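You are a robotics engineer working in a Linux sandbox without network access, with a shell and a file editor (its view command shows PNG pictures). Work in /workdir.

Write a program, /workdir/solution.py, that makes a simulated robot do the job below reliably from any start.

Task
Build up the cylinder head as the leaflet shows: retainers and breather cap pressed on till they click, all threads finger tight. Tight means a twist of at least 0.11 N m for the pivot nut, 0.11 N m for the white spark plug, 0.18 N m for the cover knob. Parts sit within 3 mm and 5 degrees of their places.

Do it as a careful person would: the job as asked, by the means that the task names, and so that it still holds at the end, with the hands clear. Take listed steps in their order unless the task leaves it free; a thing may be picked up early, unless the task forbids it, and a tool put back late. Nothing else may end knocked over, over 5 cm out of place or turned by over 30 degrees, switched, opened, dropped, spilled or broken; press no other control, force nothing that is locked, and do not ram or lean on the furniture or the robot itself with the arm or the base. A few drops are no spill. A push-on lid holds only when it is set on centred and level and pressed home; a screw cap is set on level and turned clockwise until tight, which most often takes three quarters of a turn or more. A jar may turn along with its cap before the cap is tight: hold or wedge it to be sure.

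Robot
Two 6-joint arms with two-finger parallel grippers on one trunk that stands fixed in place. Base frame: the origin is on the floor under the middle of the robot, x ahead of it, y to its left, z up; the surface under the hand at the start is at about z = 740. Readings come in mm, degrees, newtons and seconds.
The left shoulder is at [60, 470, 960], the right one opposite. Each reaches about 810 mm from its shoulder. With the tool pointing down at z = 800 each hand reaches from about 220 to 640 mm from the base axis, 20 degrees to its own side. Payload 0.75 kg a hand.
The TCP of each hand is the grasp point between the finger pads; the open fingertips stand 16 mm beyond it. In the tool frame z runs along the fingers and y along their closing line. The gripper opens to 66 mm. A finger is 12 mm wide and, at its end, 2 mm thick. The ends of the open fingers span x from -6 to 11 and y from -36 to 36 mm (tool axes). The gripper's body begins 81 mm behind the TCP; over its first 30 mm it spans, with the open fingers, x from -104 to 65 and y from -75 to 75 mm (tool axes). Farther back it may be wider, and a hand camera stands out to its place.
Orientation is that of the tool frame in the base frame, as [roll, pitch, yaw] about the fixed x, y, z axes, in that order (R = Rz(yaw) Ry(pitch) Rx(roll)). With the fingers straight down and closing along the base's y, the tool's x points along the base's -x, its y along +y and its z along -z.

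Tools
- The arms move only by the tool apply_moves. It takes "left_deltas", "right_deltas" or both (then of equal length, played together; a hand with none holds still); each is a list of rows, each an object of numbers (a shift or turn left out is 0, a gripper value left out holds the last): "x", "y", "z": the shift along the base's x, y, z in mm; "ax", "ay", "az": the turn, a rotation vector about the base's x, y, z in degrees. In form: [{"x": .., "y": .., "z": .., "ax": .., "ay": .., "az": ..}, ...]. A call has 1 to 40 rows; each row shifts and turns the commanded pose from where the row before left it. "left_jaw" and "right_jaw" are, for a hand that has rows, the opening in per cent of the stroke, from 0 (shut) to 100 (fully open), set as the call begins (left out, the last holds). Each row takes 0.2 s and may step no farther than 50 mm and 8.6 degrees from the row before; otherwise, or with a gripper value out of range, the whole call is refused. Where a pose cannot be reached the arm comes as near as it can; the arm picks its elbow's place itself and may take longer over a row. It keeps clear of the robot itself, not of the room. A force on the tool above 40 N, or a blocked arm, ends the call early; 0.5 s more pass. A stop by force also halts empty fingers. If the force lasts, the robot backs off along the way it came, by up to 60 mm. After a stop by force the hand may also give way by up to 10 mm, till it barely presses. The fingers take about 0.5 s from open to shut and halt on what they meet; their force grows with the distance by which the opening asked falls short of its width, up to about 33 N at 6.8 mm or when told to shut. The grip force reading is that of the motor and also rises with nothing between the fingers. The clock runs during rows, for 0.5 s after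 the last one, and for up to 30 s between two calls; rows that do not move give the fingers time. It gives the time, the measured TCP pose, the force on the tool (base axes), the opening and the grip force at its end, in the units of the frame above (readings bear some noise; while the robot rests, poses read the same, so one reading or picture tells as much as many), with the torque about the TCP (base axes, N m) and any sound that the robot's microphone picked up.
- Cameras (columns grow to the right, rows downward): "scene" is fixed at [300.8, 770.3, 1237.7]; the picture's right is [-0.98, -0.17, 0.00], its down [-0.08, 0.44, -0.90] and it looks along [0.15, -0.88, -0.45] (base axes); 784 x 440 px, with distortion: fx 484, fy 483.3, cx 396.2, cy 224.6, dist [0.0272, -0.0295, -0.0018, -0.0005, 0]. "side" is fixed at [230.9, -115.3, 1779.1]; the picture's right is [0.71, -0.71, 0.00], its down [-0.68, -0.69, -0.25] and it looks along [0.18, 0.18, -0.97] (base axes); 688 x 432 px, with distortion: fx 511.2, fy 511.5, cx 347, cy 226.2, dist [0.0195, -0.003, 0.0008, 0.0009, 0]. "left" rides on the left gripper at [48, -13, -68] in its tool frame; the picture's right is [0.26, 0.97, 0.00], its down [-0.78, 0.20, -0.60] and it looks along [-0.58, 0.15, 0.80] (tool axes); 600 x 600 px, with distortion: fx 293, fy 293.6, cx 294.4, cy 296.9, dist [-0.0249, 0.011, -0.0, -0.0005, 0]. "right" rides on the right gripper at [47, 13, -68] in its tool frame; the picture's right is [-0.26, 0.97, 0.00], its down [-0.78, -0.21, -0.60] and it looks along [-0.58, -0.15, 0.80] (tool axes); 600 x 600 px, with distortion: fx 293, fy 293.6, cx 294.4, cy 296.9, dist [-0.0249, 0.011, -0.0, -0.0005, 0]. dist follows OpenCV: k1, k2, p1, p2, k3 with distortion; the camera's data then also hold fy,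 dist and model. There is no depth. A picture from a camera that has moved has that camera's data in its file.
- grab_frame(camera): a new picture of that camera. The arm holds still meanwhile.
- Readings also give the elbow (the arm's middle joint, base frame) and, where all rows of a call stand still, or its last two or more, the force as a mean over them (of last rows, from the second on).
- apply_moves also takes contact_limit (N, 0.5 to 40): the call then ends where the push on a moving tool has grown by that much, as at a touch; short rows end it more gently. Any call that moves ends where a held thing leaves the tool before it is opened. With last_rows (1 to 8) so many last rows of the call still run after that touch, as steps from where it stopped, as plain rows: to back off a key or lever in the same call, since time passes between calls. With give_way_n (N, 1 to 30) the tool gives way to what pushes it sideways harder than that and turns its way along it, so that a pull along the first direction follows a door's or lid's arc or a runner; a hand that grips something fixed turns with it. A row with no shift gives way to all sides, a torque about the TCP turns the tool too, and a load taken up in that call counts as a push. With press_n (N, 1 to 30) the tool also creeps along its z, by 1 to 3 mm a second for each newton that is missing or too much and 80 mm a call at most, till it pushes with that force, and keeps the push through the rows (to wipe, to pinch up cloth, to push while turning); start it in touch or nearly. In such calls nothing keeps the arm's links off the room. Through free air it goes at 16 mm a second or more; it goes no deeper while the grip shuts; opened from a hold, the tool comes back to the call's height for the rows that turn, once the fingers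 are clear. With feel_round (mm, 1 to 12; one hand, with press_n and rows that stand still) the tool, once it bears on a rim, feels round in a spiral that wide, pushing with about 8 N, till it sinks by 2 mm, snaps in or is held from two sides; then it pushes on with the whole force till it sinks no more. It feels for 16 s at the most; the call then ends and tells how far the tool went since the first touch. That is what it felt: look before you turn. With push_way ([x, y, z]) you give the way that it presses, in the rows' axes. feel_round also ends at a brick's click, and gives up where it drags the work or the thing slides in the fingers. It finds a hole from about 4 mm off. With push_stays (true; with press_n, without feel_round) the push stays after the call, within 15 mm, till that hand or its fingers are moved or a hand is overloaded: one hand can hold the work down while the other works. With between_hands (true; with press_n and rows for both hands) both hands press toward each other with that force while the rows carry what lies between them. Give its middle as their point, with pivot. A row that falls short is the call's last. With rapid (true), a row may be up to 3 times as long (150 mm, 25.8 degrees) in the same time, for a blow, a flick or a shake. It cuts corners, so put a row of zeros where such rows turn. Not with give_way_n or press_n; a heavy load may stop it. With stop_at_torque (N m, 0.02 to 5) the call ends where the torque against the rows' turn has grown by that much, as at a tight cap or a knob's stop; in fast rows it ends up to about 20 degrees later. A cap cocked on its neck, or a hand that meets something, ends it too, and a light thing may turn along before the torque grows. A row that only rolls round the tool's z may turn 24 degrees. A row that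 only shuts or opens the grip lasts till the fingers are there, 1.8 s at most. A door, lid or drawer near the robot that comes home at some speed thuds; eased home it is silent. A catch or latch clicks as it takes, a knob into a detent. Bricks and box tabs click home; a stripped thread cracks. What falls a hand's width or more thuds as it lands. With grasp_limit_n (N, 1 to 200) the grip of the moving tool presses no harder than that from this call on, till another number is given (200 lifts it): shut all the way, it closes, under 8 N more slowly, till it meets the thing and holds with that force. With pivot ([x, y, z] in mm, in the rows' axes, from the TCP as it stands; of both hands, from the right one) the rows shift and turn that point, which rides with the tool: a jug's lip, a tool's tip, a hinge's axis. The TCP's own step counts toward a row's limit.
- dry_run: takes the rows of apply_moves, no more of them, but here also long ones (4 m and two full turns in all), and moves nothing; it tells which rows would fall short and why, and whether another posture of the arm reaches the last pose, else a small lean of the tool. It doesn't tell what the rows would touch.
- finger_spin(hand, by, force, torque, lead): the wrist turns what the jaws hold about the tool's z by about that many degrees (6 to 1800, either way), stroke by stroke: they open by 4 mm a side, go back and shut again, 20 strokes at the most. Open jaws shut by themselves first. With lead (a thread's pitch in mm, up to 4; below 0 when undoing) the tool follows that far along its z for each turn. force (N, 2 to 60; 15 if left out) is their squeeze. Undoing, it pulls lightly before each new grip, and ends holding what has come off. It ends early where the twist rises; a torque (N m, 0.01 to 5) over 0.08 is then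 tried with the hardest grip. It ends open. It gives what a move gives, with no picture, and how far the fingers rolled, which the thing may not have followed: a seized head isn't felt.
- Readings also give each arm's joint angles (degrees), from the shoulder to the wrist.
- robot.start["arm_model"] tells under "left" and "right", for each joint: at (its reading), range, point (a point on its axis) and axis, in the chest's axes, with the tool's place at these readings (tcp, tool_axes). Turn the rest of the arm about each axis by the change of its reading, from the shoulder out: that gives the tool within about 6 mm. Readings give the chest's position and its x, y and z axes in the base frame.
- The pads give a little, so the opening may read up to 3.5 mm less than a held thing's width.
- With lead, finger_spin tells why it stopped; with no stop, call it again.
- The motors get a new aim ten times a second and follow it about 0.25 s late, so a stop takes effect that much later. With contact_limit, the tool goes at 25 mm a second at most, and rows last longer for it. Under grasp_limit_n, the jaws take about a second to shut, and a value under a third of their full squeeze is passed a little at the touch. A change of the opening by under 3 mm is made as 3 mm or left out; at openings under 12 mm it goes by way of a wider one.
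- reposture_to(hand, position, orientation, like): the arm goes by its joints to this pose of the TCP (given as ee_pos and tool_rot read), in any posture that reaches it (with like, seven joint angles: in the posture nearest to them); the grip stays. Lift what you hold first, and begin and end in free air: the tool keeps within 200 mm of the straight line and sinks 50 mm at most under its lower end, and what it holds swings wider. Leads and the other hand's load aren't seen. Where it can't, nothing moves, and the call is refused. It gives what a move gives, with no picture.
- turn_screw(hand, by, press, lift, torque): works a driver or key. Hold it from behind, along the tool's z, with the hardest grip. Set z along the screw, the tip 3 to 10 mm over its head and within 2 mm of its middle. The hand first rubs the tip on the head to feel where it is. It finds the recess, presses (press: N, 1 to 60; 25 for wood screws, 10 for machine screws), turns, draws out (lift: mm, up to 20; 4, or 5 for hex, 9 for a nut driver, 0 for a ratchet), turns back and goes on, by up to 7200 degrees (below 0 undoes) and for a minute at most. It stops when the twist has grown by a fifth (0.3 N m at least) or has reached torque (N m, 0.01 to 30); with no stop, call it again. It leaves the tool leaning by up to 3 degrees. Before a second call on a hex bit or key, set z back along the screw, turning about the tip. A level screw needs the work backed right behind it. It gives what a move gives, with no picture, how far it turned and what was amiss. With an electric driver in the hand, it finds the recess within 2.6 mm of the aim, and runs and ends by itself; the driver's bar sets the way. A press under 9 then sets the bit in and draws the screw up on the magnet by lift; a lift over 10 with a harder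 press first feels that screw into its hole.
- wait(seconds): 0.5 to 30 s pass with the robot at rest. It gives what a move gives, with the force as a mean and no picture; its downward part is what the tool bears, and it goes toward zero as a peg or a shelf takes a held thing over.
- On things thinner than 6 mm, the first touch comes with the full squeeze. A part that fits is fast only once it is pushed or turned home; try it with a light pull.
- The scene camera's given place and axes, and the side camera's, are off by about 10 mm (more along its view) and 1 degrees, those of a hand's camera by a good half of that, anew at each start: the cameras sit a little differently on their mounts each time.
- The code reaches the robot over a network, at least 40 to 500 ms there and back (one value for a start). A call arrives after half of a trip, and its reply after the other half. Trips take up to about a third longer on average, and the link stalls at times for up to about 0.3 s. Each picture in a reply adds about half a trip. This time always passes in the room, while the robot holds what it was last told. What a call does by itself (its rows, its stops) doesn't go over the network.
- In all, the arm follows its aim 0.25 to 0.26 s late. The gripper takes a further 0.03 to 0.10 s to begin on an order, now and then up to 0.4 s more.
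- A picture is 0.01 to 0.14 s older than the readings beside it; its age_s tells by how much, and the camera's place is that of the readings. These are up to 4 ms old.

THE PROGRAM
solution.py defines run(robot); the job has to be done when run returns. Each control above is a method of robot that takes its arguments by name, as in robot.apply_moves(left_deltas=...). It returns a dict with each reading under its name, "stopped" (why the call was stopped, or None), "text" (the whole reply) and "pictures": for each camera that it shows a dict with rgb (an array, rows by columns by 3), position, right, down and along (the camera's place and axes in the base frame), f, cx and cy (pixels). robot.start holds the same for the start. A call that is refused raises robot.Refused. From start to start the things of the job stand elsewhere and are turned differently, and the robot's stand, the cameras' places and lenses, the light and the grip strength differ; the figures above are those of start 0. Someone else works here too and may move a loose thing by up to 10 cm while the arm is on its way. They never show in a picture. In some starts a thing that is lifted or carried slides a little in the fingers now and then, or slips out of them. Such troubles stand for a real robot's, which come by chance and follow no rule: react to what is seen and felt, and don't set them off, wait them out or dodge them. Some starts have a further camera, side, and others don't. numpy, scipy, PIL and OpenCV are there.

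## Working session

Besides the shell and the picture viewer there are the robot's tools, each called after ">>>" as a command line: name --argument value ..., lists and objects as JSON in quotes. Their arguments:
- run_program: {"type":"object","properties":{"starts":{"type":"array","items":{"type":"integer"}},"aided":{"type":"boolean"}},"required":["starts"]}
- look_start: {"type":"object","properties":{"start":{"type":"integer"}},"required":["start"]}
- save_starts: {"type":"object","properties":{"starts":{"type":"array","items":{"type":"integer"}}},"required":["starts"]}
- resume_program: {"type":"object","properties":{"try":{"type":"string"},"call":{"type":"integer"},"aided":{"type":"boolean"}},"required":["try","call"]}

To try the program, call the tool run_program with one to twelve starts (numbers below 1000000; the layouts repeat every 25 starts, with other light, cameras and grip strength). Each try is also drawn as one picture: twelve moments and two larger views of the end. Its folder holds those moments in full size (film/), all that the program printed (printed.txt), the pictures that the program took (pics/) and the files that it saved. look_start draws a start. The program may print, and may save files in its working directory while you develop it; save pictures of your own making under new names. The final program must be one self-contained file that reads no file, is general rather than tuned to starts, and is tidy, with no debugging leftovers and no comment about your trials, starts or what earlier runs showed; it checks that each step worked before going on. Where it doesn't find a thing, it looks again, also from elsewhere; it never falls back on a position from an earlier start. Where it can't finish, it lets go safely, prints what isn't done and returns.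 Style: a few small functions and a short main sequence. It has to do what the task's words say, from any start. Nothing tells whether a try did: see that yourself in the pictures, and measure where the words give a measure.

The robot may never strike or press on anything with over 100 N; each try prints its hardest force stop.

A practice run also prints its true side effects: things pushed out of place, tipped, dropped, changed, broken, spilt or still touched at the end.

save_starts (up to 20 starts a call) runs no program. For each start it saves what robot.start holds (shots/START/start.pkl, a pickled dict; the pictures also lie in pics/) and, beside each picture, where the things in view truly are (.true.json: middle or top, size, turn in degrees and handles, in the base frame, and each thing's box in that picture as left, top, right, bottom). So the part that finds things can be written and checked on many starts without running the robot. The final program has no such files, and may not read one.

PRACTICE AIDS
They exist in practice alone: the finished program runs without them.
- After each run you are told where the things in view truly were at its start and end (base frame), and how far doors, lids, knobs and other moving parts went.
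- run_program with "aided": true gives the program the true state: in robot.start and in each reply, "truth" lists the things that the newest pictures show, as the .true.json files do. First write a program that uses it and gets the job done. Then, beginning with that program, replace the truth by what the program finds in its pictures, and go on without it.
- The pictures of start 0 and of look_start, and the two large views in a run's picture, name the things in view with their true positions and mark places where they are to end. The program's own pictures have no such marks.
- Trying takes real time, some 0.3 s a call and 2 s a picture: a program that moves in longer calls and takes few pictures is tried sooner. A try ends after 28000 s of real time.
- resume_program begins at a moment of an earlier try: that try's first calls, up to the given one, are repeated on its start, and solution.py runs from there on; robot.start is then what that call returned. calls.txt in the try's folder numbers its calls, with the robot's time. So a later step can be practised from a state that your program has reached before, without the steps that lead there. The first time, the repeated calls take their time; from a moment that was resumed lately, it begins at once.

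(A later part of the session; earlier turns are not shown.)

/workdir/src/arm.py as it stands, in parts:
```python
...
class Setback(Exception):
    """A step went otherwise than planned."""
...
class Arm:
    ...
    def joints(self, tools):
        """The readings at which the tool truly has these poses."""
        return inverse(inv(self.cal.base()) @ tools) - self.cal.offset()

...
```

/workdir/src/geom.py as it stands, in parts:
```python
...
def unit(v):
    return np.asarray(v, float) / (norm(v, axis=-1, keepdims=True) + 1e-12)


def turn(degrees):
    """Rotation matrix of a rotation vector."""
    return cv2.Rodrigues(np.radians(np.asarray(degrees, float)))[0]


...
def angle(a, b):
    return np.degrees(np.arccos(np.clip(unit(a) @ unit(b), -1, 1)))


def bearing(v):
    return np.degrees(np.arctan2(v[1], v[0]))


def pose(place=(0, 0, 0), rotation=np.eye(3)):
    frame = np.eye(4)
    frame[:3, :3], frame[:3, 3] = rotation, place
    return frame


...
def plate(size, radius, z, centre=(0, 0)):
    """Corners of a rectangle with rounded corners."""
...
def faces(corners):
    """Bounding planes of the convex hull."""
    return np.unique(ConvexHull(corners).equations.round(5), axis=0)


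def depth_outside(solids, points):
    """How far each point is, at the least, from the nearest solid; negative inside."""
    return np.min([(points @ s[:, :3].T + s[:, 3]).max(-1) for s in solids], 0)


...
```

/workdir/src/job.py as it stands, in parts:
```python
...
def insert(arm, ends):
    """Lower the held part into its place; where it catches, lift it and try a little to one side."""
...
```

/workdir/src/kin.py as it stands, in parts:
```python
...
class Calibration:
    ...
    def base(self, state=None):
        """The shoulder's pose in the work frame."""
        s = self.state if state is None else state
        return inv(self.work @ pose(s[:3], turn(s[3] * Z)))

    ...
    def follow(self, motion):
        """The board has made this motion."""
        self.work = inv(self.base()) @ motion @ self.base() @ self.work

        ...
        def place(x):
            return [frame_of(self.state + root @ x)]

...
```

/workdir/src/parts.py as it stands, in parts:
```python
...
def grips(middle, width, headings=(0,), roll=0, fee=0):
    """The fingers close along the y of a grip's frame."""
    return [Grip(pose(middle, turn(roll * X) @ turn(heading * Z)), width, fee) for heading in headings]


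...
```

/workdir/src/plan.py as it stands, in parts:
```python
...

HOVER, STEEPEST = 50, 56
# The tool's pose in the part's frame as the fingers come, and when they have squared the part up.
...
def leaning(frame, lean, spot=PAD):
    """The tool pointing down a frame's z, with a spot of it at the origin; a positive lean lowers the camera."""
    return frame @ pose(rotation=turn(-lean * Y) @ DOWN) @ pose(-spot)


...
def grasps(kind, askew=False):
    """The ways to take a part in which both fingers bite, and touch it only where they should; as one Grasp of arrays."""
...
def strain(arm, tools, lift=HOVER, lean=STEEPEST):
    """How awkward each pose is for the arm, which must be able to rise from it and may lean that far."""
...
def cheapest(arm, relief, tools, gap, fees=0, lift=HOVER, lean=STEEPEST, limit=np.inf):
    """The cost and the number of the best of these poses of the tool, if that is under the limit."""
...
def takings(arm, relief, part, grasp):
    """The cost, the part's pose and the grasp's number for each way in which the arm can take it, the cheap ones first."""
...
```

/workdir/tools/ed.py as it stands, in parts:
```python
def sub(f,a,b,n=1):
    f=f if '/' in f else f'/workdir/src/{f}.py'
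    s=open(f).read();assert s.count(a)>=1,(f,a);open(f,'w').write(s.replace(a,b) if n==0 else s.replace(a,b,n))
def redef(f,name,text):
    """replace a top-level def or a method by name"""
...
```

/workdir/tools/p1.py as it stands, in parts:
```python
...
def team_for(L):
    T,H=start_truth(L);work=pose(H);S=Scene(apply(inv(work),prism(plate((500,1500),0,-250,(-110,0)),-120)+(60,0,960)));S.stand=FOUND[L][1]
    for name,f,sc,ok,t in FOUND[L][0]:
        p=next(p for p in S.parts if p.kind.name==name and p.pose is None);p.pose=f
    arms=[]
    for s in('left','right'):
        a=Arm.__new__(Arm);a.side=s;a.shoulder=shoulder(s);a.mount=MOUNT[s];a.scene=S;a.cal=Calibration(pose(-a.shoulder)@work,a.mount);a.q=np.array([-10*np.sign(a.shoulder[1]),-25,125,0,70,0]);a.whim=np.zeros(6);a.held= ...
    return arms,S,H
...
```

```bash
cd /workdir; for s in 50 54; do grep -E "drag|gripped|pulled|STOP|relaxed|seen|end" runs/025_start$s/log.txt | sed -e 's/ T \[.*gap/ gap/' | cut -c1-170; done; cat tools/p1.py
```

```text
24 drag left [ 17.5  21.3 149.5] tilt 153.0 yaw 110 [-41.4  48.1  49.3 -12.6  57.8  34.7]
37 gripped F [3.6, -2.7, 0.1] gap 7.3   ([505.0, 0.0, 824.0], -90.0)
38   pulled [-2.7  2.8 -0.2] push [0. 0. 0. 0. 0. 0.] err [-1.2 -1.   1.3 -0.1  1.5  0.2] F [21.6, -17.1, -1.1] gap 7.5  
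39   pulled [-24.3  14.    0.4] push [-0.7 -0.6  0.8 -0.1  0.9  0.1] err [-1.8  0.2 -0.4 -0.5  0.7  0.5] F [16.1, -8.0, -1.9] gap 7.5  
40   pulled [-24.6  14.2   0.3] push [-1.8 -0.5  0.5 -0.4  1.3  0.4] err [-1.8  0.2 -0.4 -0.4  0.6  0.1] F [23.7, -11.0, -0.1] gap 7.5  
41   pulled [-29.5  15.1   0.2] push [-2.9 -0.3  0.3 -0.6  1.6  0.4] err [-1.6  0.2 -0.1 -0.6 -1.  -0.3] F [5.5, 7.7, -3.8] gap 7.3  
42   pulled [-29.2  14.8  -0.1] push [-3.8 -0.2  0.3 -1.   1.   0.3] err [-1.6  0.2 -0.1 -0.5 -0.9 -0.4] F [7.4, 11.6, 3.9] gap 7.3  
43   pulled [-28.9  14.5  -0.4] push [-4.8 -0.1  0.2 -1.3  0.5  0. ] err [-1.5  0.1  0.  -0.8 -0.9  0.4] F [8.9, 13.3, 5.5] gap 7.3  
45 STOP stopped in row 3 (left hand): the arm was blocked; the commanded pose is now the measured one
45  relaxed [-29.1  14.9   0. ] F [-3.9, 2.9, 0.1] gap 7.3  
46  seen 0.7154471544715447 [-28.6  12.    0. ] tilt 0.0 yaw 3 ([477.0, 12.0, 824.0], -87.0) pad [ 17.5  21.3 137.5]
47   pulled [ 4.8 -4.4 -1. ] push [0. 0. 0. 0. 0. 0.] err [ 1.2  0.6 -0.8  0.  -1.5 -0. ] F [-26.2, 20.9, 4.2] gap 7.3  
48   pulled [ 22.4 -14.2  -1.1] push [ 0.7  0.3 -0.5  0.  -0.9 -0. ] err [ 1.9 -0.1  0.   0.4 -0.5  0.4] F [-25.8, 17.6, 2.2] gap 7.3  
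49   pulled [ 23.8 -14.7  -1.3] push [ 1.8  0.3 -0.5  0.3 -1.2  0.2] err [ 1.8 -0.4  0.5  0.6 -0.6 -0.2] F [-12.7, 1.0, 6.4] gap 7.3  
50   pulled [ 23.8 -14.6  -1.1] push [ 2.9  0.1 -0.2  0.6 -1.6  0.1] err [ 1.7  0.  -0.3  0.8  0.2 -0.2] F [-5.5, -8.6, 1.2] gap 7.3  
51   pulled [ 23.9 -14.4  -1.1] push [ 3.9  0.1 -0.4  1.1 -1.5 -0.1] err [ 1.7 -0.2  0.1  0.7 -0.3  0.1] F [-30.8, 11.8, -0.8] gap 7.3  
52   pulled [ 24.1 -14.2  -0.9] push [ 5.  -0.  -0.3  1.5 -1.7 -0. ] err [ 1.7 -0.3  0.4  0.6 -0.5  0.2] F [-9.6, -8.8, -1.3] gap 7.3  
54 STOP stopped in row 3 (left hand): the arm was blocked; the commanded pose is now the measured one
54  relaxed [ 23.8 -15.   -0. ] F [-9.1, 6.6, -2.9] gap 7.3  
55  seen 0.7426778242677824 [ 21.2 -11.1  -0.1] tilt 0.0 yaw -2 ([499.0, 2.0, 824.0], -89.0) pad [ 18.6  18.  136.5]
56   pulled [-7.1  7.5  0.4] push [0. 0. 0. 0. 0. 0.] err [ 0.  -0.8  1.   0.2  1.3  0.2] F [24.3, -23.9, -3.4] gap 7.3  
57   pulled [-26.6  25.8   0.5] push [ 0.  -0.5  0.6  0.1  0.8  0.1] err [-0.  -0.1  0.1  0.4  0.6 -0.5] F [20.4, -20.2, -4.1] gap 7.3  
58  relaxed [-26.4  25.8   0. ] F [1.9, -0.3, 0.1] gap 7.3  
59  seen 0.7172131147540983 [-25.8  22.8   0.1] tilt 0.0 yaw 2 ([473.0, 25.0, 824.0], -86.0) pad [ 17.8  20.2 137.1]
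60   pulled [-11.1  12.4   0.1] push [0. 0. 0. 0. 0. 0.] err [ 0.2 -0.8  1.1  0.4  0.8  0.2] F [19.3, -20.2, -6.7] gap 7.3  
61   pulled [-30.   34.8   0.2] push [ 0.1 -0.5  0.6  0.2  0.5  0.1] err [ 0.4 -0.3  0.3  0.2  0.8  0.2] F [19.7, -20.8, -1.1] gap 7.3  
62   pulled [-30.6  35.8   0.3] push [ 0.4 -0.7  0.8  0.3  1.   0.2] err [ 0.3 -0.1  0.1  0.3  0.7 -0.3] F [17.6, -19.5, -4.0] gap 7.3  
63   pulled [-31.8  37.3   0.5] push [ 0.6 -0.7  0.8  0.6  1.4  0. ] err [ 0.3  0.1 -0.2  0.1  0.5 -0. ] F [15.1, -18.1, -3.2] gap 7.3  
64  relaxed [-31.7  37.3   0. ] F [2.3, -2.2, 0.5] gap 7.3  
65  seen 0.7285714285714285 [-32.3  36.4   0.3] tilt 0.0 yaw 0 ([439.0, 59.0, 824.0], -86.0) pad [ 17.6  21.2 137.2]
68 end 0.8642384105960265 [ 63.6 -62.8  -0.3] tilt 0.0 yaw -3 ([439.0, 59.0, 824.0], -86.0)
24 drag right [ 19.2 -16.7 149. ] tilt 180.0 yaw -110 [ 33.3  44.5  51.7   0.4  82.8 -41.3]
36 gripped F [-3.3, -1.9, -1.8] gap 7.4   ([505.0, -150.0, 824.0], -90.0)
37   pulled [-4.5 -3.1  0.6] push [0. 0. 0. 0. 0. 0.] err [ 1.2 -0.4  0.8  0.2  1.9  0.7] F [28.5, 15.9, -0.4] gap 7.6  
38   pulled [-30.2 -11.7   0.8] push [ 0.7 -0.2  0.5  0.1  1.1  0.4] err [ 1.5 -0.1  0.3  0.5  0.1 -0.1] F [23.9, 8.7, -0.5] gap 7.4  
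39   pulled [-30.5 -11.7   0.9] push [ 1.6 -0.3  0.6  0.4  1.2  0.4] err [ 1.4  0.   0.1  0.6  0.2 -0.2] F [27.9, 9.1, -0.4] gap 7.4  
40   pulled [-31.7 -11.8   0.8] push [ 2.4 -0.3  0.7  0.8  1.3  0.3] err [ 1.4  0.3 -0.3  0.6  0.4 -0.1] F [27.4, 7.2, 0.7] gap 7.4  
41   pulled [-32.7 -11.9   0.8] push [ 3.3 -0.1  0.5  1.1  1.5  0.2] err [ 1.3  0.3 -0.4  0.6  0.2 -0. ] F [10.3, -6.5, -1.3] gap 7.4  
42   pulled [-33.  -11.7   0.9] push [4.  0.1 0.2 1.5 1.6 0.2] err [ 1.2 -0.1  0.4  0.7 -0.7 -0. ] F [13.4, -8.7, -0.5] gap 7.4  
43   pulled [-33.  -11.6   0.9] push [4.8 0.  0.5 1.9 1.2 0.2] err [ 1.2  0.1  0.   0.8 -0.3 -0. ] F [23.8, -3.6, 1.6] gap 7.4  
44   pulled [-33.1 -11.2   1. ] push [5.5 0.1 0.5 2.4 1.  0.1] err [ 1.2  0.1 -0.   0.7 -0.2 -0. ] F [8.9, -14.9, 0.9] gap 7.4  
46 STOP stopped in row 2 (right hand): the arm was blocked; the commanded pose is now the measured one
46  relaxed [-33.1 -11.9   0. ] F [-2.4, -2.3, -0.9] gap 7.4  
47  seen 0.7789968652037618 [-33.4  -9.7  -0.1] tilt 0.0 yaw -2 ([473.0, -160.0, 824.0], -92.0) pad [ 18.1 -21.7 138.5]
48   pulled [ 2.5  4.7 -1. ] push [0. 0. 0. 0. 0. 0.] err [ 0.9  0.5 -1.3  0.6 -1.9  0.1] F [-24.7, -20.5, 0.9] gap 7.4  
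50 STOP stopped in row 4 (right hand): the held thing left the tool; the commanded pose is now the measured one
50  relaxed [ 9.4 33.   0. ] F [-0.2, 0.2, -0.5] gap 0.0  
51  seen 0.8260211800302572 [ 1.   0.3 -0.1] tilt 0.0 yaw -0 ([474.0, -160.0, 824.0], -92.0) pad [ 26.3  11.1 142.6]
52   pulled [ 15.9 -19.5   1.6] push [0. 0. 0. 0. 0. 0.] err [ 0.   0.   0.3 -0.  -0.2 -0.2] F [-8.3, -5.6, -0.2] gap 0.0  
53   pulled [ 29.1 -41.3  -3.3] push [ 0.   0.   0.2 -0.  -0.1 -0.1] err [ 0.1 -0.1 -0.5 -0.1  0.3  0.2] F [1.7, 0.8, 1.6] gap 0.0  
53  relaxed [ 29.1 -41.3  -0. ] F [1.7, 0.8, 1.6] gap 0.0  
54  seen 0.7486725663716814 [0.2 0.2 0. ] tilt 0.0 yaw 0 ([474.0, -160.0, 824.0], -92.0) pad [ 54.8 -30.1 139.7]
57 end 0.8613053613053613 [31.8 10.4  0.1] tilt 0.0 yaw 2 ([474.0, -160.0, 824.0], -92.0)
"""offline planning over layouts with found poses"""
import sys; sys.path[:0]=['/workdir/tools']
from surv import *
from job import *
KINDS={k.name:k for k in NAMES.values()}
FOUND={**pickle.load(open('/workdir/v/foundA.pkl','rb')),**pickle.load(open('/workdir/v/foundB.pkl','rb'))}
def team_for(L):
    T,H=start_truth(L);work=pose(H);S=Scene(apply(inv(work),prism(plate((500,1500),0,-250,(-110,0)),-120)+(60,0,960)));S.stand=FOUND[L][1]
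    for name,f,sc,ok,t in FOUND[L][0]:
        p=next(p for p in S.parts if p.kind.name==name and p.pose is None);p.pose=f
    arms=[]
    for s in('left','right'):
        a=Arm.__new__(Arm);a.side=s;a.shoulder=shoulder(s);a.mount=MOUNT[s];a.scene=S;a.cal=Calibration(pose(-a.shoulder)@work,a.mount);a.q=np.array([-10*np.sign(a.shoulder[1]),-25,125,0,70,0]);a.whim=np.zeros(6);a.held=None;arms.append(a)
    return arms,S,H
def lean_of(g): return round(np.degrees(np.arctan2(-g.tool[2,0],-g.tool[2,2])))
if __name__=='__main__':
  for L in map(int,sys.argv[1:]):
    arms,S,H=team_for(L);o=[];t0=time.time()
    for part in S.parts:
        k=part.kind;w=k.name.split()[-1][:3]+':'
        try:
            for n in range(4):
                plan=choose(arms,S,part);c,j=giving(plan.arm,S.relief(part),plan.ends,plan.grasp.hold,plan.grasp.width);end=plan.ends.poses[j]
                w+=f"{plan.arm.side[0]}{plan.cost:.0f}/{lean_of(plan.grasp)}"+(f"~{norm(turn_vector(inv(plan.grasp.tool)@plan.grasp.hold)):.0f}" if np.abs(plan.grasp.tool-plan.grasp.hold).max()>.01 else '')+('' if plan.ends.final else f"({end[0,3]:.0f},{end[1,3]:.0f},{angle(end[:3,2],Z):.0f})>")
                if plan.ends.final:
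                    if k is GASKET: w+=f"d{end[2,3]-98:.0f}"
                    break
                rest=min(k.rests,key=lambda r:norm(r[2]-end[2,:3]) if k.turns<3 else min(abs(r[2,2]-e[2,2]) for e in k.alike(end)));best=None
                up=end[2,:3];want=rest[2] if k.turns<3 else (np.sign(up[2])*Z if abs(rest[2,2])>.9 else unit(up*(1,1,0)))
                fix=turn(unit(np.cross(want,up))*angle(want,up));part.pose=resting(k,apply(end,k.middle)[None,:2],(end[:3,:3]@fix)[None])[0][0];part.perched=False
            part.pose=lifted(part.goal,k.loose);part.perched=True
            if k.thread: a,T=stroke(arms,S,part);w+=f" s{a.side[0]}{15*(len(T)-1)}/{angle(T[0][:3,2],-Z):.0f}"
            if k.click:
                tools=np.vstack([leaning(spun(lifted(part.pose,k.click[0])),lean,FINGER_EDGE) for lean in range(9,50,8)]);a,t=approach(arms,S.relief(part),tools,k.click[1]);w+=f" p{angle(t[:3,2],-Z):.0f}" if a else ' NOPRESS'
        except Setback as e: w+=' !!'+str(e)
        part.pose=part.goal;part.perched=True;o.append(w)
    print(L,H[:2],' '.join(o),f'{time.time()-t0:.0f}s',flush=True)
```

```bash
cd /workdir; cp -r src v/src_ctx11; cat tools/ed.py; cat >> src/plan.py <<'EOF'


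def hardship(arms, scene, part, shift=np.zeros(3)):
    """The cost of taking a part when its turn comes, were the board shifted by that much."""
    arms, scene, n = [copy.copy(arm) for arm in arms], copy.copy(scene), scene.parts.index(part)
    scene.parts = [copy.copy(other) for other in scene.parts]
    for earlier in scene.parts[:n]:
        earlier.pose = earlier.goal
    scene.follow(pose(shift))
    for arm in arms:
        arm.cal = copy.copy(arm.cal)
        arm.cal.follow(pose(shift))
    relief, cost = scene.relief(), 4 * AWKWARD
    for askew, arm in itertools.product((False, True), arms):
        if cost > AWKWARD / 2:
            cost = min(cost, next(takings(arm, relief, scene.parts[n], grasps(part.kind, askew)), [cost])[0])
    return cost


def best_draws(arms, scene, parts):
    """How far each arm should draw the board toward its shoulder to make these parts easier to take; nowhere if nothing helps."""
    ways, options = [unit((arm.cal.base()[:3, 3] - 18 * X) * (1, 1, 0)) for arm in arms], []
    for lengths in itertools.product((0, 20, 30, 40, 60, -25), repeat=2):
        draws = [(arm, length * way) for arm, length, way in zip(arms, lengths, ways) if length]
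        shift = np.dot(lengths, ways)
        board, stray = plate(BOARD_SIZE, 0, 0, BOARD_MIDDLE) + shift, shift - scene.home[:3, 3]
        if not draws or stray[1] > -32 and depth_outside([faces(scene.deck)], board).min() > -15 and norm(stray) < 70:
            fee = 8 * len(draws) + norm(stray) / 8 + 50 * (norm(stray) > ASTRAY)
            options.append((fee + sum(hardship(arms, scene, part, shift) for part in parts), draws))
    return min(options, key=lambda option: option[0])[1]
EOF
sed -i 's/^HOVER, STEEPEST = 50, 56$/HOVER, STEEPEST = 50, 56\nAWKWARD = 50    # cost of a grasp from which it is worth moving the board\nASTRAY = 43     # how far from its place the board may be left/' src/plan.py
cat > tools/h1.py <<'EOF'
"""h1.py L..: hardship of each part, and the draws chosen"""
import sys; sys.path[:0]=['/workdir/tools']
from p1 import *
for L in map(int,sys.argv[1:]):
    arms,S,H=team_for(L);t0=time.time()
    c={n:hardship(arms,S,p) for n,p in enumerate(S.parts) if p.pose is not None and not p.perched};hard=[n for n in c if c[n]>AWKWARD];t1=time.time()
    o=f"{L} {H[:2]} "+' '.join(f'{n}:{v:.0f}' for n,v in c.items() if v>25)
    if hard:
        d=best_draws(arms,S,[S.parts[n] for n in hard]);sh=sum((w for _,w in d),np.zeros(3))
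        o+=f" -> {[(a.side[0],round(norm(w))) for a,w in d]} {sh[:2].round()} "+' '.join(f'{n}:{v:.0f}' for n in c if (v:=hardship(arms,S,S.parts[n],sh))>25 or n in hard)
    print(o,f'{t1-t0:.0f}s {time.time()-t1:.0f}s',flush=True)
EOF
export OMP_NUM_THREADS=1; (python3 tools/h1.py 0 1 2 3 4 5 6 7 8 9 10 11 > v/hA.txt 2>&1 & python3 tools/h1.py 13 15 16 17 18 19 20 21 22 23 24 > v/hB.txt 2>&1; wait); cat v/hA.txt v/hB.txt
```

```text
def sub(f,a,b,n=1):
    f=f if '/' in f else f'/workdir/src/{f}.py'
    s=open(f).read();assert s.count(a)>=1,(f,a);open(f,'w').write(s.replace(a,b) if n==0 else s.replace(a,b,n))
def redef(f,name,text):
    """replace a top-level def or a method by name"""
    import re
    f=f if '/' in f else f'/workdir/src/{f}.py'
    L=open(f).read().split('\n');i=next(k for k,l in enumerate(L) if re.match(rf'\s*(def|class) {name}\b',l));ind=len(L[i])-len(L[i].lstrip())
    j=next((k for k in range(i+1,len(L)) if L[k].strip() and len(L[k])-len(L[k].lstrip())<=ind),len(L))
    while not L[j-1].strip(): j-=1
    if not text:
        while j<len(L) and not L[j].strip(): j+=1
    open(f,'w').write('\n'.join(L[:i]+(text.strip('\n').split('\n') if text else [])+L[j:]))
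0 [505.   0.] 3:200 -> [('l', 40)] [-28.  28.] 3:13 2s 12s
1 [ 455. -150.] 7:200 -> [('l', 20)] [-11.  17.] 7:18 3s 7s
2 [ 455. -200.] 14:200 -> [('r', 20)] [-17. -11.] 14:10 2s 11s
3 [405. 100.] 10:35 14:200 -> [('l', 20)] [-14.  14.] 14:8 3s 6s
4 [ 505. -150.] 3:200 10:50 -> [] [0. 0.] 3:200 10:50 3s 10s
5 [ 455. -150.] 14:37 2s 0s
6 [ 455. -150.] 3:200 -> [('r', 30)] [-24. -18.] 3:9 2s 7s
7 [ 455. -100.]  2s 0s
8 [455. -50.] 3:200 -> [('l', 40)] [-25.  31.] 3:17 2s 14s
9 [455. -50.]  2s 0s
10 [455. -50.] 13:38 2s 0s
11 [ 405. -200.]  2s 0s
13 [455.  50.]  2s 0s
15 [455. -50.] 13:200 14:37 -> [('l', 30)] [-19.  23.] 13:21 14:200 3s 7s
16 [455. -50.] 3:200 -> [('l', 40)] [-25.  31.] 3:8 2s 10s
17 [405. 100.] 10:26 3s 0s
18 [455.   0.]  2s 0s
19 [ 455. -250.] 7:200 -> [('r', 20)] [-18.  -9.] 7:18 2s 8s
20 [ 455. -200.] 10:200 -> [] [0. 0.] 10:200 2s 6s
21 [ 405. -100.] 3:200 -> [('l', 30)] [-16.  25.] 3:11 2s 10s
22 [ 455. -150.] 7:200 10:39 -> [('l', 30)] [-17.  25.] 7:9 2s 6s
23 [455.  50.]  2s 0s
24 [ 455. -150.] 1:34 2s 0s
```

```bash
cd /workdir; cat tools/maps.py | head -20; OMP_NUM_THREADS=1 python3 tools/maps.py 4:3 15:14 20:10 18:3 2>&1 | tail -3
```

```text
"""maps.py L:n ... top view of layouts with the part marked"""
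import sys; sys.path[:0]=['/workdir/tools']
from p1 import *
COL={BLUE:(200,80,0),YELLOW:(0,200,230),CORK:(60,130,190),RED:(0,0,200),BLACK:(0,0,0),WHITE:(255,255,255),STEEL:(130,130,130)}
def tile(arms,S,part,H,label,sc=1.0,half=130,c=None):
    c=part.middle()[:2] if c is None else c;n=int(2*half*sc);im=np.full((n,n,3),215,np.uint8)
    px=lambda p:np.int32(np.c_[n/2-(p[:,1]-c[1])*sc,n/2-(p[:,0]-c[0])*sc])
    def poly(p,col): cv2.fillConvexPoly(im,cv2.convexHull(px(p)),col,cv2.LINE_AA)
    for k,b in enumerate(S.fixtures.bodies): poly(b,(150,190,140) if k==0 else (int(200-b[:,2].max()),)*3)
    poly(TUB,(200,150,150));poly(S.stand,(235,235,255))
    for q in S.parts:
        if q.pose is not None:
            for b,t in zip(q.bodies(),q.kind.tints): poly(b,COL[t])
    for a in arms:
        s=a.cal.base()[:3,3];d=unit((s-np.r_[c,0])[:2]);cv2.line(im,tuple(px((c+d*half*.7)[None])[0]),tuple(px((c+d*half*.95)[None])[0]),(255,0,255),2);cv2.putText(im,f'{norm(s[:2]-c):.0f}',tuple(px((c+d*half*.7)[None])[0]),0,.45,(255,0,255))
    cv2.circle(im,(n//2,n//2),int((part.kind.size/2+6)*sc),(0,0,255));cv2.putText(im,f'{label} {part.middle().round()}',(3,14),0,.45,(0,0,255));cv2.rectangle(im,(0,0),(n-1,n-1),(0,0,0))
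    return im
if __name__=='__main__':
    ims=[]
    for a in sys.argv[1:]:
```

View /workdir/v/a.png

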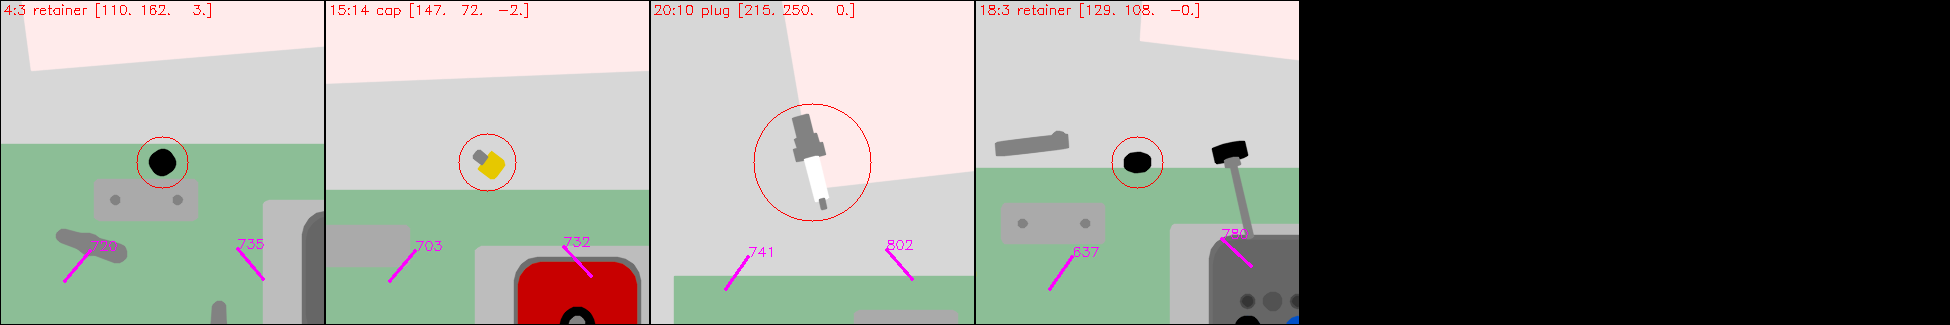

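```bash
cd /workdir; cat > /tmp/e1.py <<'EOF'
import sys; sys.path.insert(0,'/workdir/tools')
from ed import *
redef('plan','best_draws','''
def best_draws(arms, scene, parts):
    """How far each arm should draw the board toward its shoulder, for these parts to be easy to take and the board near its place."""
    ways, options = [unit((arm.cal.base()[:3, 3] - 18 * X) * (1, 1, 0)) for arm in arms], []
    for lengths in itertools.product((0, 25, 39, 65, 95, -25, -50, -75), repeat=2):
        draws = [(arm, length * way) for arm, length, way in zip(arms, lengths, ways) if length]
        shift = np.dot(lengths, ways)
        board, stray = plate(BOARD_SIZE, 0, 0, BOARD_MIDDLE) + shift, shift - scene.home[:3, 3]
        if not draws or stray[0] < 5 and stray[1] > -32 and norm(stray) < 115 and depth_outside([faces(scene.deck)], board).min() > -15:
            options.append((8 * len(draws) + norm(stray) / 8 + 50 * (norm(stray) > ASTRAY), shift, draws))
    best = np.inf, []
    for fee, shift, draws in sorted(options, key=lambda option: option[0]):
        if fee + 10 * len(parts) < best[0]:
            best = min(best, (fee + sum(hardship(arms, scene, part, shift) for part in parts), draws), key=lambda option: option[0])
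    return best[1]


def handle(arm, scene, way):
    """A pose in which the hand holds the head so as to draw it that way, the width there, and the tight part it holds by, if any."""
    rockers, nuts = ([part for part in scene.parts if part.kind is kind] for kind in (ROCKER, NUT))
    spots = [(nut.goal[:3, 3] + (0.5 + 6 * rocker.placed) * Z, 8, None) for rocker, nut in zip(rockers, nuts) if not nut.placed]
    tight = [part for part in scene.parts if part.kind.thread and part.done]
    spots = spots or [((part.goal @ part.kind.grips[0].frame)[:3, 3], part.kind.grips[0].width, part) for part in tight[-1:]]
    skews, relief, options = np.arange(-30, 31, 10), scene.relief(), []
    for spot, width, part in spots:
        tools = np.array([leaning(pose(spot, turn((bearing(way) + side + skew) * Z)), lean)
                          for skew in skews for side in (90, -90) for lean in range(-45, 46, 9)])
        fees = np.repeat((skews / 10) ** 2, len(tools) // len(skews)) + strain(arm, pose(way) @ tools, 40) / 2
        cost, k = cheapest(arm, relief, tools, width + 14, fees, lift=40)
        options += [(cost, tools[k], width, part)] if k is not None else []
    if not options:
        raise Setback("the hand finds no hold on the head")
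    return min(options, key=lambda option: option[0])[1:]
''')
sub('tools/h1.py'.join(['/workdir/','']),"hard=[n for n in c if c[n]>AWKWARD]","hard=[n for n in c if c[n]>AWKWARD/2]*(max(c.values())>AWKWARD)")
sub('/workdir/tools/h1.py',"    print(o,","""        for a,w in d:
            try: t,wd,_=handle(a,S,w);o+=f' hold {t[:3,3].round()} q {a.joints(t).round()} skew {90-abs(90-angle(t[:3,1],w)):.0f}'
            except Setback as e: o+=' !!'+str(e)
    print(o,""")
EOF
python3 /tmp/e1.py; export OMP_NUM_THREADS=1; (python3 tools/h1.py 0 1 2 3 4 6 8 > v/hA.txt 2>&1 & python3 tools/h1.py 15 16 19 20 21 22 > v/hB.txt 2>&1; wait); cat v/hA.txt v/hB.txt
```

```text
0 [505.   0.] 3:200 -> [('l', 39)] [-27.  28.] 3:13 hold [ 14.  19. 149.] q [-57.  58.  38.  45.  72. -81.] skew 30 2s 4s
1 [ 455. -150.] 7:200 -> [('l', 39)] [-22.  32.] 7:16 !!the hand finds no hold on the head 3s 3s
2 [ 455. -200.] 14:200 -> [('r', 25)] [-21. -14.] 14:10 hold [ 20. -23. 149.] q [31. 29. 79.  0. 72. 88.] skew 0 2s 3s
3 [405. 100.] 10:35 14:200 -> [('r', 25)] [-13. -21.] 10:9 14:8 !!the hand finds no hold on the head 3s 3s
4 [ 505. -150.] 3:200 10:50 -> [] [0. 0.] 3:200 10:50 3s 23s
6 [ 455. -150.] 3:200 -> [('r', 25)] [-20. -15.] 3:12 hold [ 20. -23. 149.] q [36. 35. 70.  0. 76. 88.] skew 0 2s 3s
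8 [455. -50.] 3:200 -> [('l', 39)] [-24.  31.] 3:17 hold [ 13.  19. 149.] q [-63.  59.  36.  44.  73. -80.] skew 30 2s 5s
15 [455. -50.] 13:200 14:37 -> [('r', 25)] [-18. -18.] 13:66 14:34 hold [ 20. -21. 150.] q [47. 51. 41. -9. 87. 82.] skew 10 3s 10s
16 [455. -50.] 3:200 -> [('l', 25)] [-16.  20.] 3:11 hold [ 13.  19. 149.] q [-63.  59.  36.  44.  73. -80.] skew 30 2s 3s
19 [ 455. -250.] 7:200 -> [('r', 25)] [-22. -12.] 7:18 hold [ 20. -23. 149.] q [25. 25. 87.  0. 69. 87.] skew 0 2s 3s
20 [ 455. -200.] 10:200 -> [] [0. 0.] 10:200 2s 5s
21 [ 405. -100.] 3:200 -> [('l', 25)] [-13.  21.] 3:11 !!the hand finds no hold on the head 2s 3s
22 [ 455. -150.] 7:200 10:39 -> [('l', 39)] [-22.  32.] 7:10 10:9 !!the hand finds no hold on the head 2s 4s
```

```bash
cd /workdir; cat > /tmp/e2.py <<'EOF'
import sys; sys.path.insert(0,'/workdir/tools')
from ed import *
redef('plan','handle','')
redef('plan','best_draws','''
def handle(arm, scene, way):
    """The cost and pose of the hand's best hold on the head for drawing it that way, the width there, and the tight part it holds, if any."""
    rockers, nuts = ([part for part in scene.parts if part.kind is kind] for kind in (ROCKER, NUT))
    spots = [(nut.goal[:3, 3] + (0.5 + 6 * rocker.placed) * Z, 8, None) for rocker, nut in zip(rockers, nuts) if not nut.placed]
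    tight = [part for part in scene.parts if part.kind.thread and part.done]
    spots = spots or [((part.goal @ part.kind.grips[0].frame)[:3, 3], part.kind.grips[0].width, part) for part in tight[-1:]]
    skews, relief, options = np.arange(-30, 31, 10), scene.relief(), [(np.inf, None, None, None)]
    for spot, width, part in spots:
        tools = np.array([leaning(pose(spot, turn((bearing(way) + side + skew) * Z)), lean)
                          for skew in skews for side in (90, -90) for lean in range(-45, 46, 9)])
        cost, k = cheapest(arm, relief, tools, width + 14, np.repeat((skews / 10) ** 2, len(tools) // len(skews)), lift=40)
        options += [(cost, tools[k], width, part)] if k is not None else []
    return min(options, key=lambda option: option[0])


def best_draw(arms, scene, parts):
    """An arm and a shift of the board by which these parts get easier to take, or the board nearer its place; None if none helps.

    An arm is strong enough only toward its shoulder and away from it.
    """
    options = [(0, None, np.zeros(3))]
    for arm, swing in itertools.product(arms, (0, 15, -15)):
        way = turn(swing * Z) @ unit((arm.cal.base()[:3, 3] - 18 * X) * (1, 1, 0))
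        fee = 5 + abs(swing) / 5 + handle(arm, scene, way)[0] / 3
        for shift in np.outer((28, 40, 60, 85, 110, -25, -45, -65), way):
            board, stray = plate(BOARD_SIZE, 0, 0, BOARD_MIDDLE) + shift, shift - scene.home[:3, 3]
            if stray[0] < 5 and stray[1] > -32 and norm(stray) < 115 and depth_outside([faces(scene.deck)], board).min() > -15:
                options.append((fee, arm, shift))
    best = np.inf, None, None
    for fee, arm, shift in options:
        stray = norm(shift - scene.home[:3, 3])
        fee += stray / 8 + 50 * (stray > ASTRAY)
        if fee + 8 * len(parts) < best[0] and (cost := fee + sum(hardship(arms, scene, part, shift) for part in parts)) < best[0]:
            best = cost, arm, shift
    return best[1:]
''')
open('/workdir/tools/h1.py','w').write('''"""h1.py L..: hardship of each part, and the draws chosen"""
import sys; sys.path[:0]=['/workdir/tools']
from p1 import *
for L in map(int,sys.argv[1:]):
    arms,S,H=team_for(L);t0=time.time()
    c={n:hardship(arms,S,p) for n,p in enumerate(S.parts) if p.pose is not None and not p.perched};hard=[n for n in c if c[n]>AWKWARD/2]*(max(c.values())>AWKWARD);t1=time.time()
    o=f"{L} {H[:2]} "+' '.join(f'{n}:{v:.0f}' for n,v in c.items() if v>25)
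    if hard:
        a,sh=best_draw(arms,S,[S.parts[n] for n in hard])
        if a:
            k,t,wd,_=handle(a,S,sh)
            o+=f" -> {a.side[0]} {sh[:2].round()} "+' '.join(f'{n}:{v:.0f}' for n in c if (v:=hardship(arms,S,S.parts[n],sh))>25 or n in hard)+f' hold {k:.0f} q {a.joints(t).round()} skew {abs(90-angle(t[:3,1],sh)):.0f}'
    print(o,f'{t1-t0:.0f}s {time.time()-t1:.0f}s',flush=True)
''')
EOF
python3 /tmp/e2.py; export OMP_NUM_THREADS=1; (python3 tools/h1.py 0 1 2 3 4 6 8 > v/hA.txt 2>&1 & python3 tools/h1.py 15 16 19 20 21 22 > v/hB.txt 2>&1; wait); cat v/hA.txt v/hB.txt
```

```text
0 [505.   0.] 3:200 -> l [-28.  28.] 3:13 hold 19 q [-57.  58.  38.  45.  72. -81.] skew 60 2s 7s
1 [ 455. -150.] 7:200 -> r [-32. -24.] 7:17 hold 4 q [36. 35. 70.  0. 76. 88.] skew 90 3s 4s
2 [ 455. -200.] 14:200 -> r [-33. -22.] 14:8 hold 4 q [31. 29. 79.  0. 72. 88.] skew 90 2s 3s
3 [405. 100.] 10:35 14:200 -> l [-24.  14.] 10:9 14:8 hold 4 q [-44.  34.  72.   0.  75.  76.] skew 90 3s 5s
4 [ 505. -150.] 3:200 10:50 2s 9s
6 [ 455. -150.] 3:200 -> r [-32. -24.] 3:8 hold 4 q [36. 35. 70.  0. 76. 88.] skew 90 2s 3s
8 [455. -50.] 3:200 -> l [-32.  24.] 3:16 hold 14 q [-38.  56.  41. -44.  70.  79.] skew 70 2s 9s
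15 [455. -50.] 13:200 14:37 -> r [-24. -14.] 13:57 14:35 hold 5 q [ 38.  49.  46.  18.  83. -84.] skew 90 3s 10s
16 [455. -50.] 3:200 -> l [-25.  31.] 3:8 hold 20 q [-63.  59.  36.  44.  73. -80.] skew 60 2s 6s
19 [ 455. -250.] 7:200 -> r [-25. -13.] 7:18 hold 4 q [25. 25. 87.  0. 69. 87.] skew 90 2s 4s
20 [ 455. -200.] 10:200 2s 2s
21 [ 405. -100.] 3:200 -> l [-8. 27.] 3:11 hold 15 q [-68.  58.  37.  44.  69. -76.] skew 70 2s 8s
22 [ 455. -150.] 7:200 10:39 -> r [-37. -15.] 7:19 10:11 hold 4 q [ 36.  35.  69.   0.  76. -76.] skew 90 2s 6s
```

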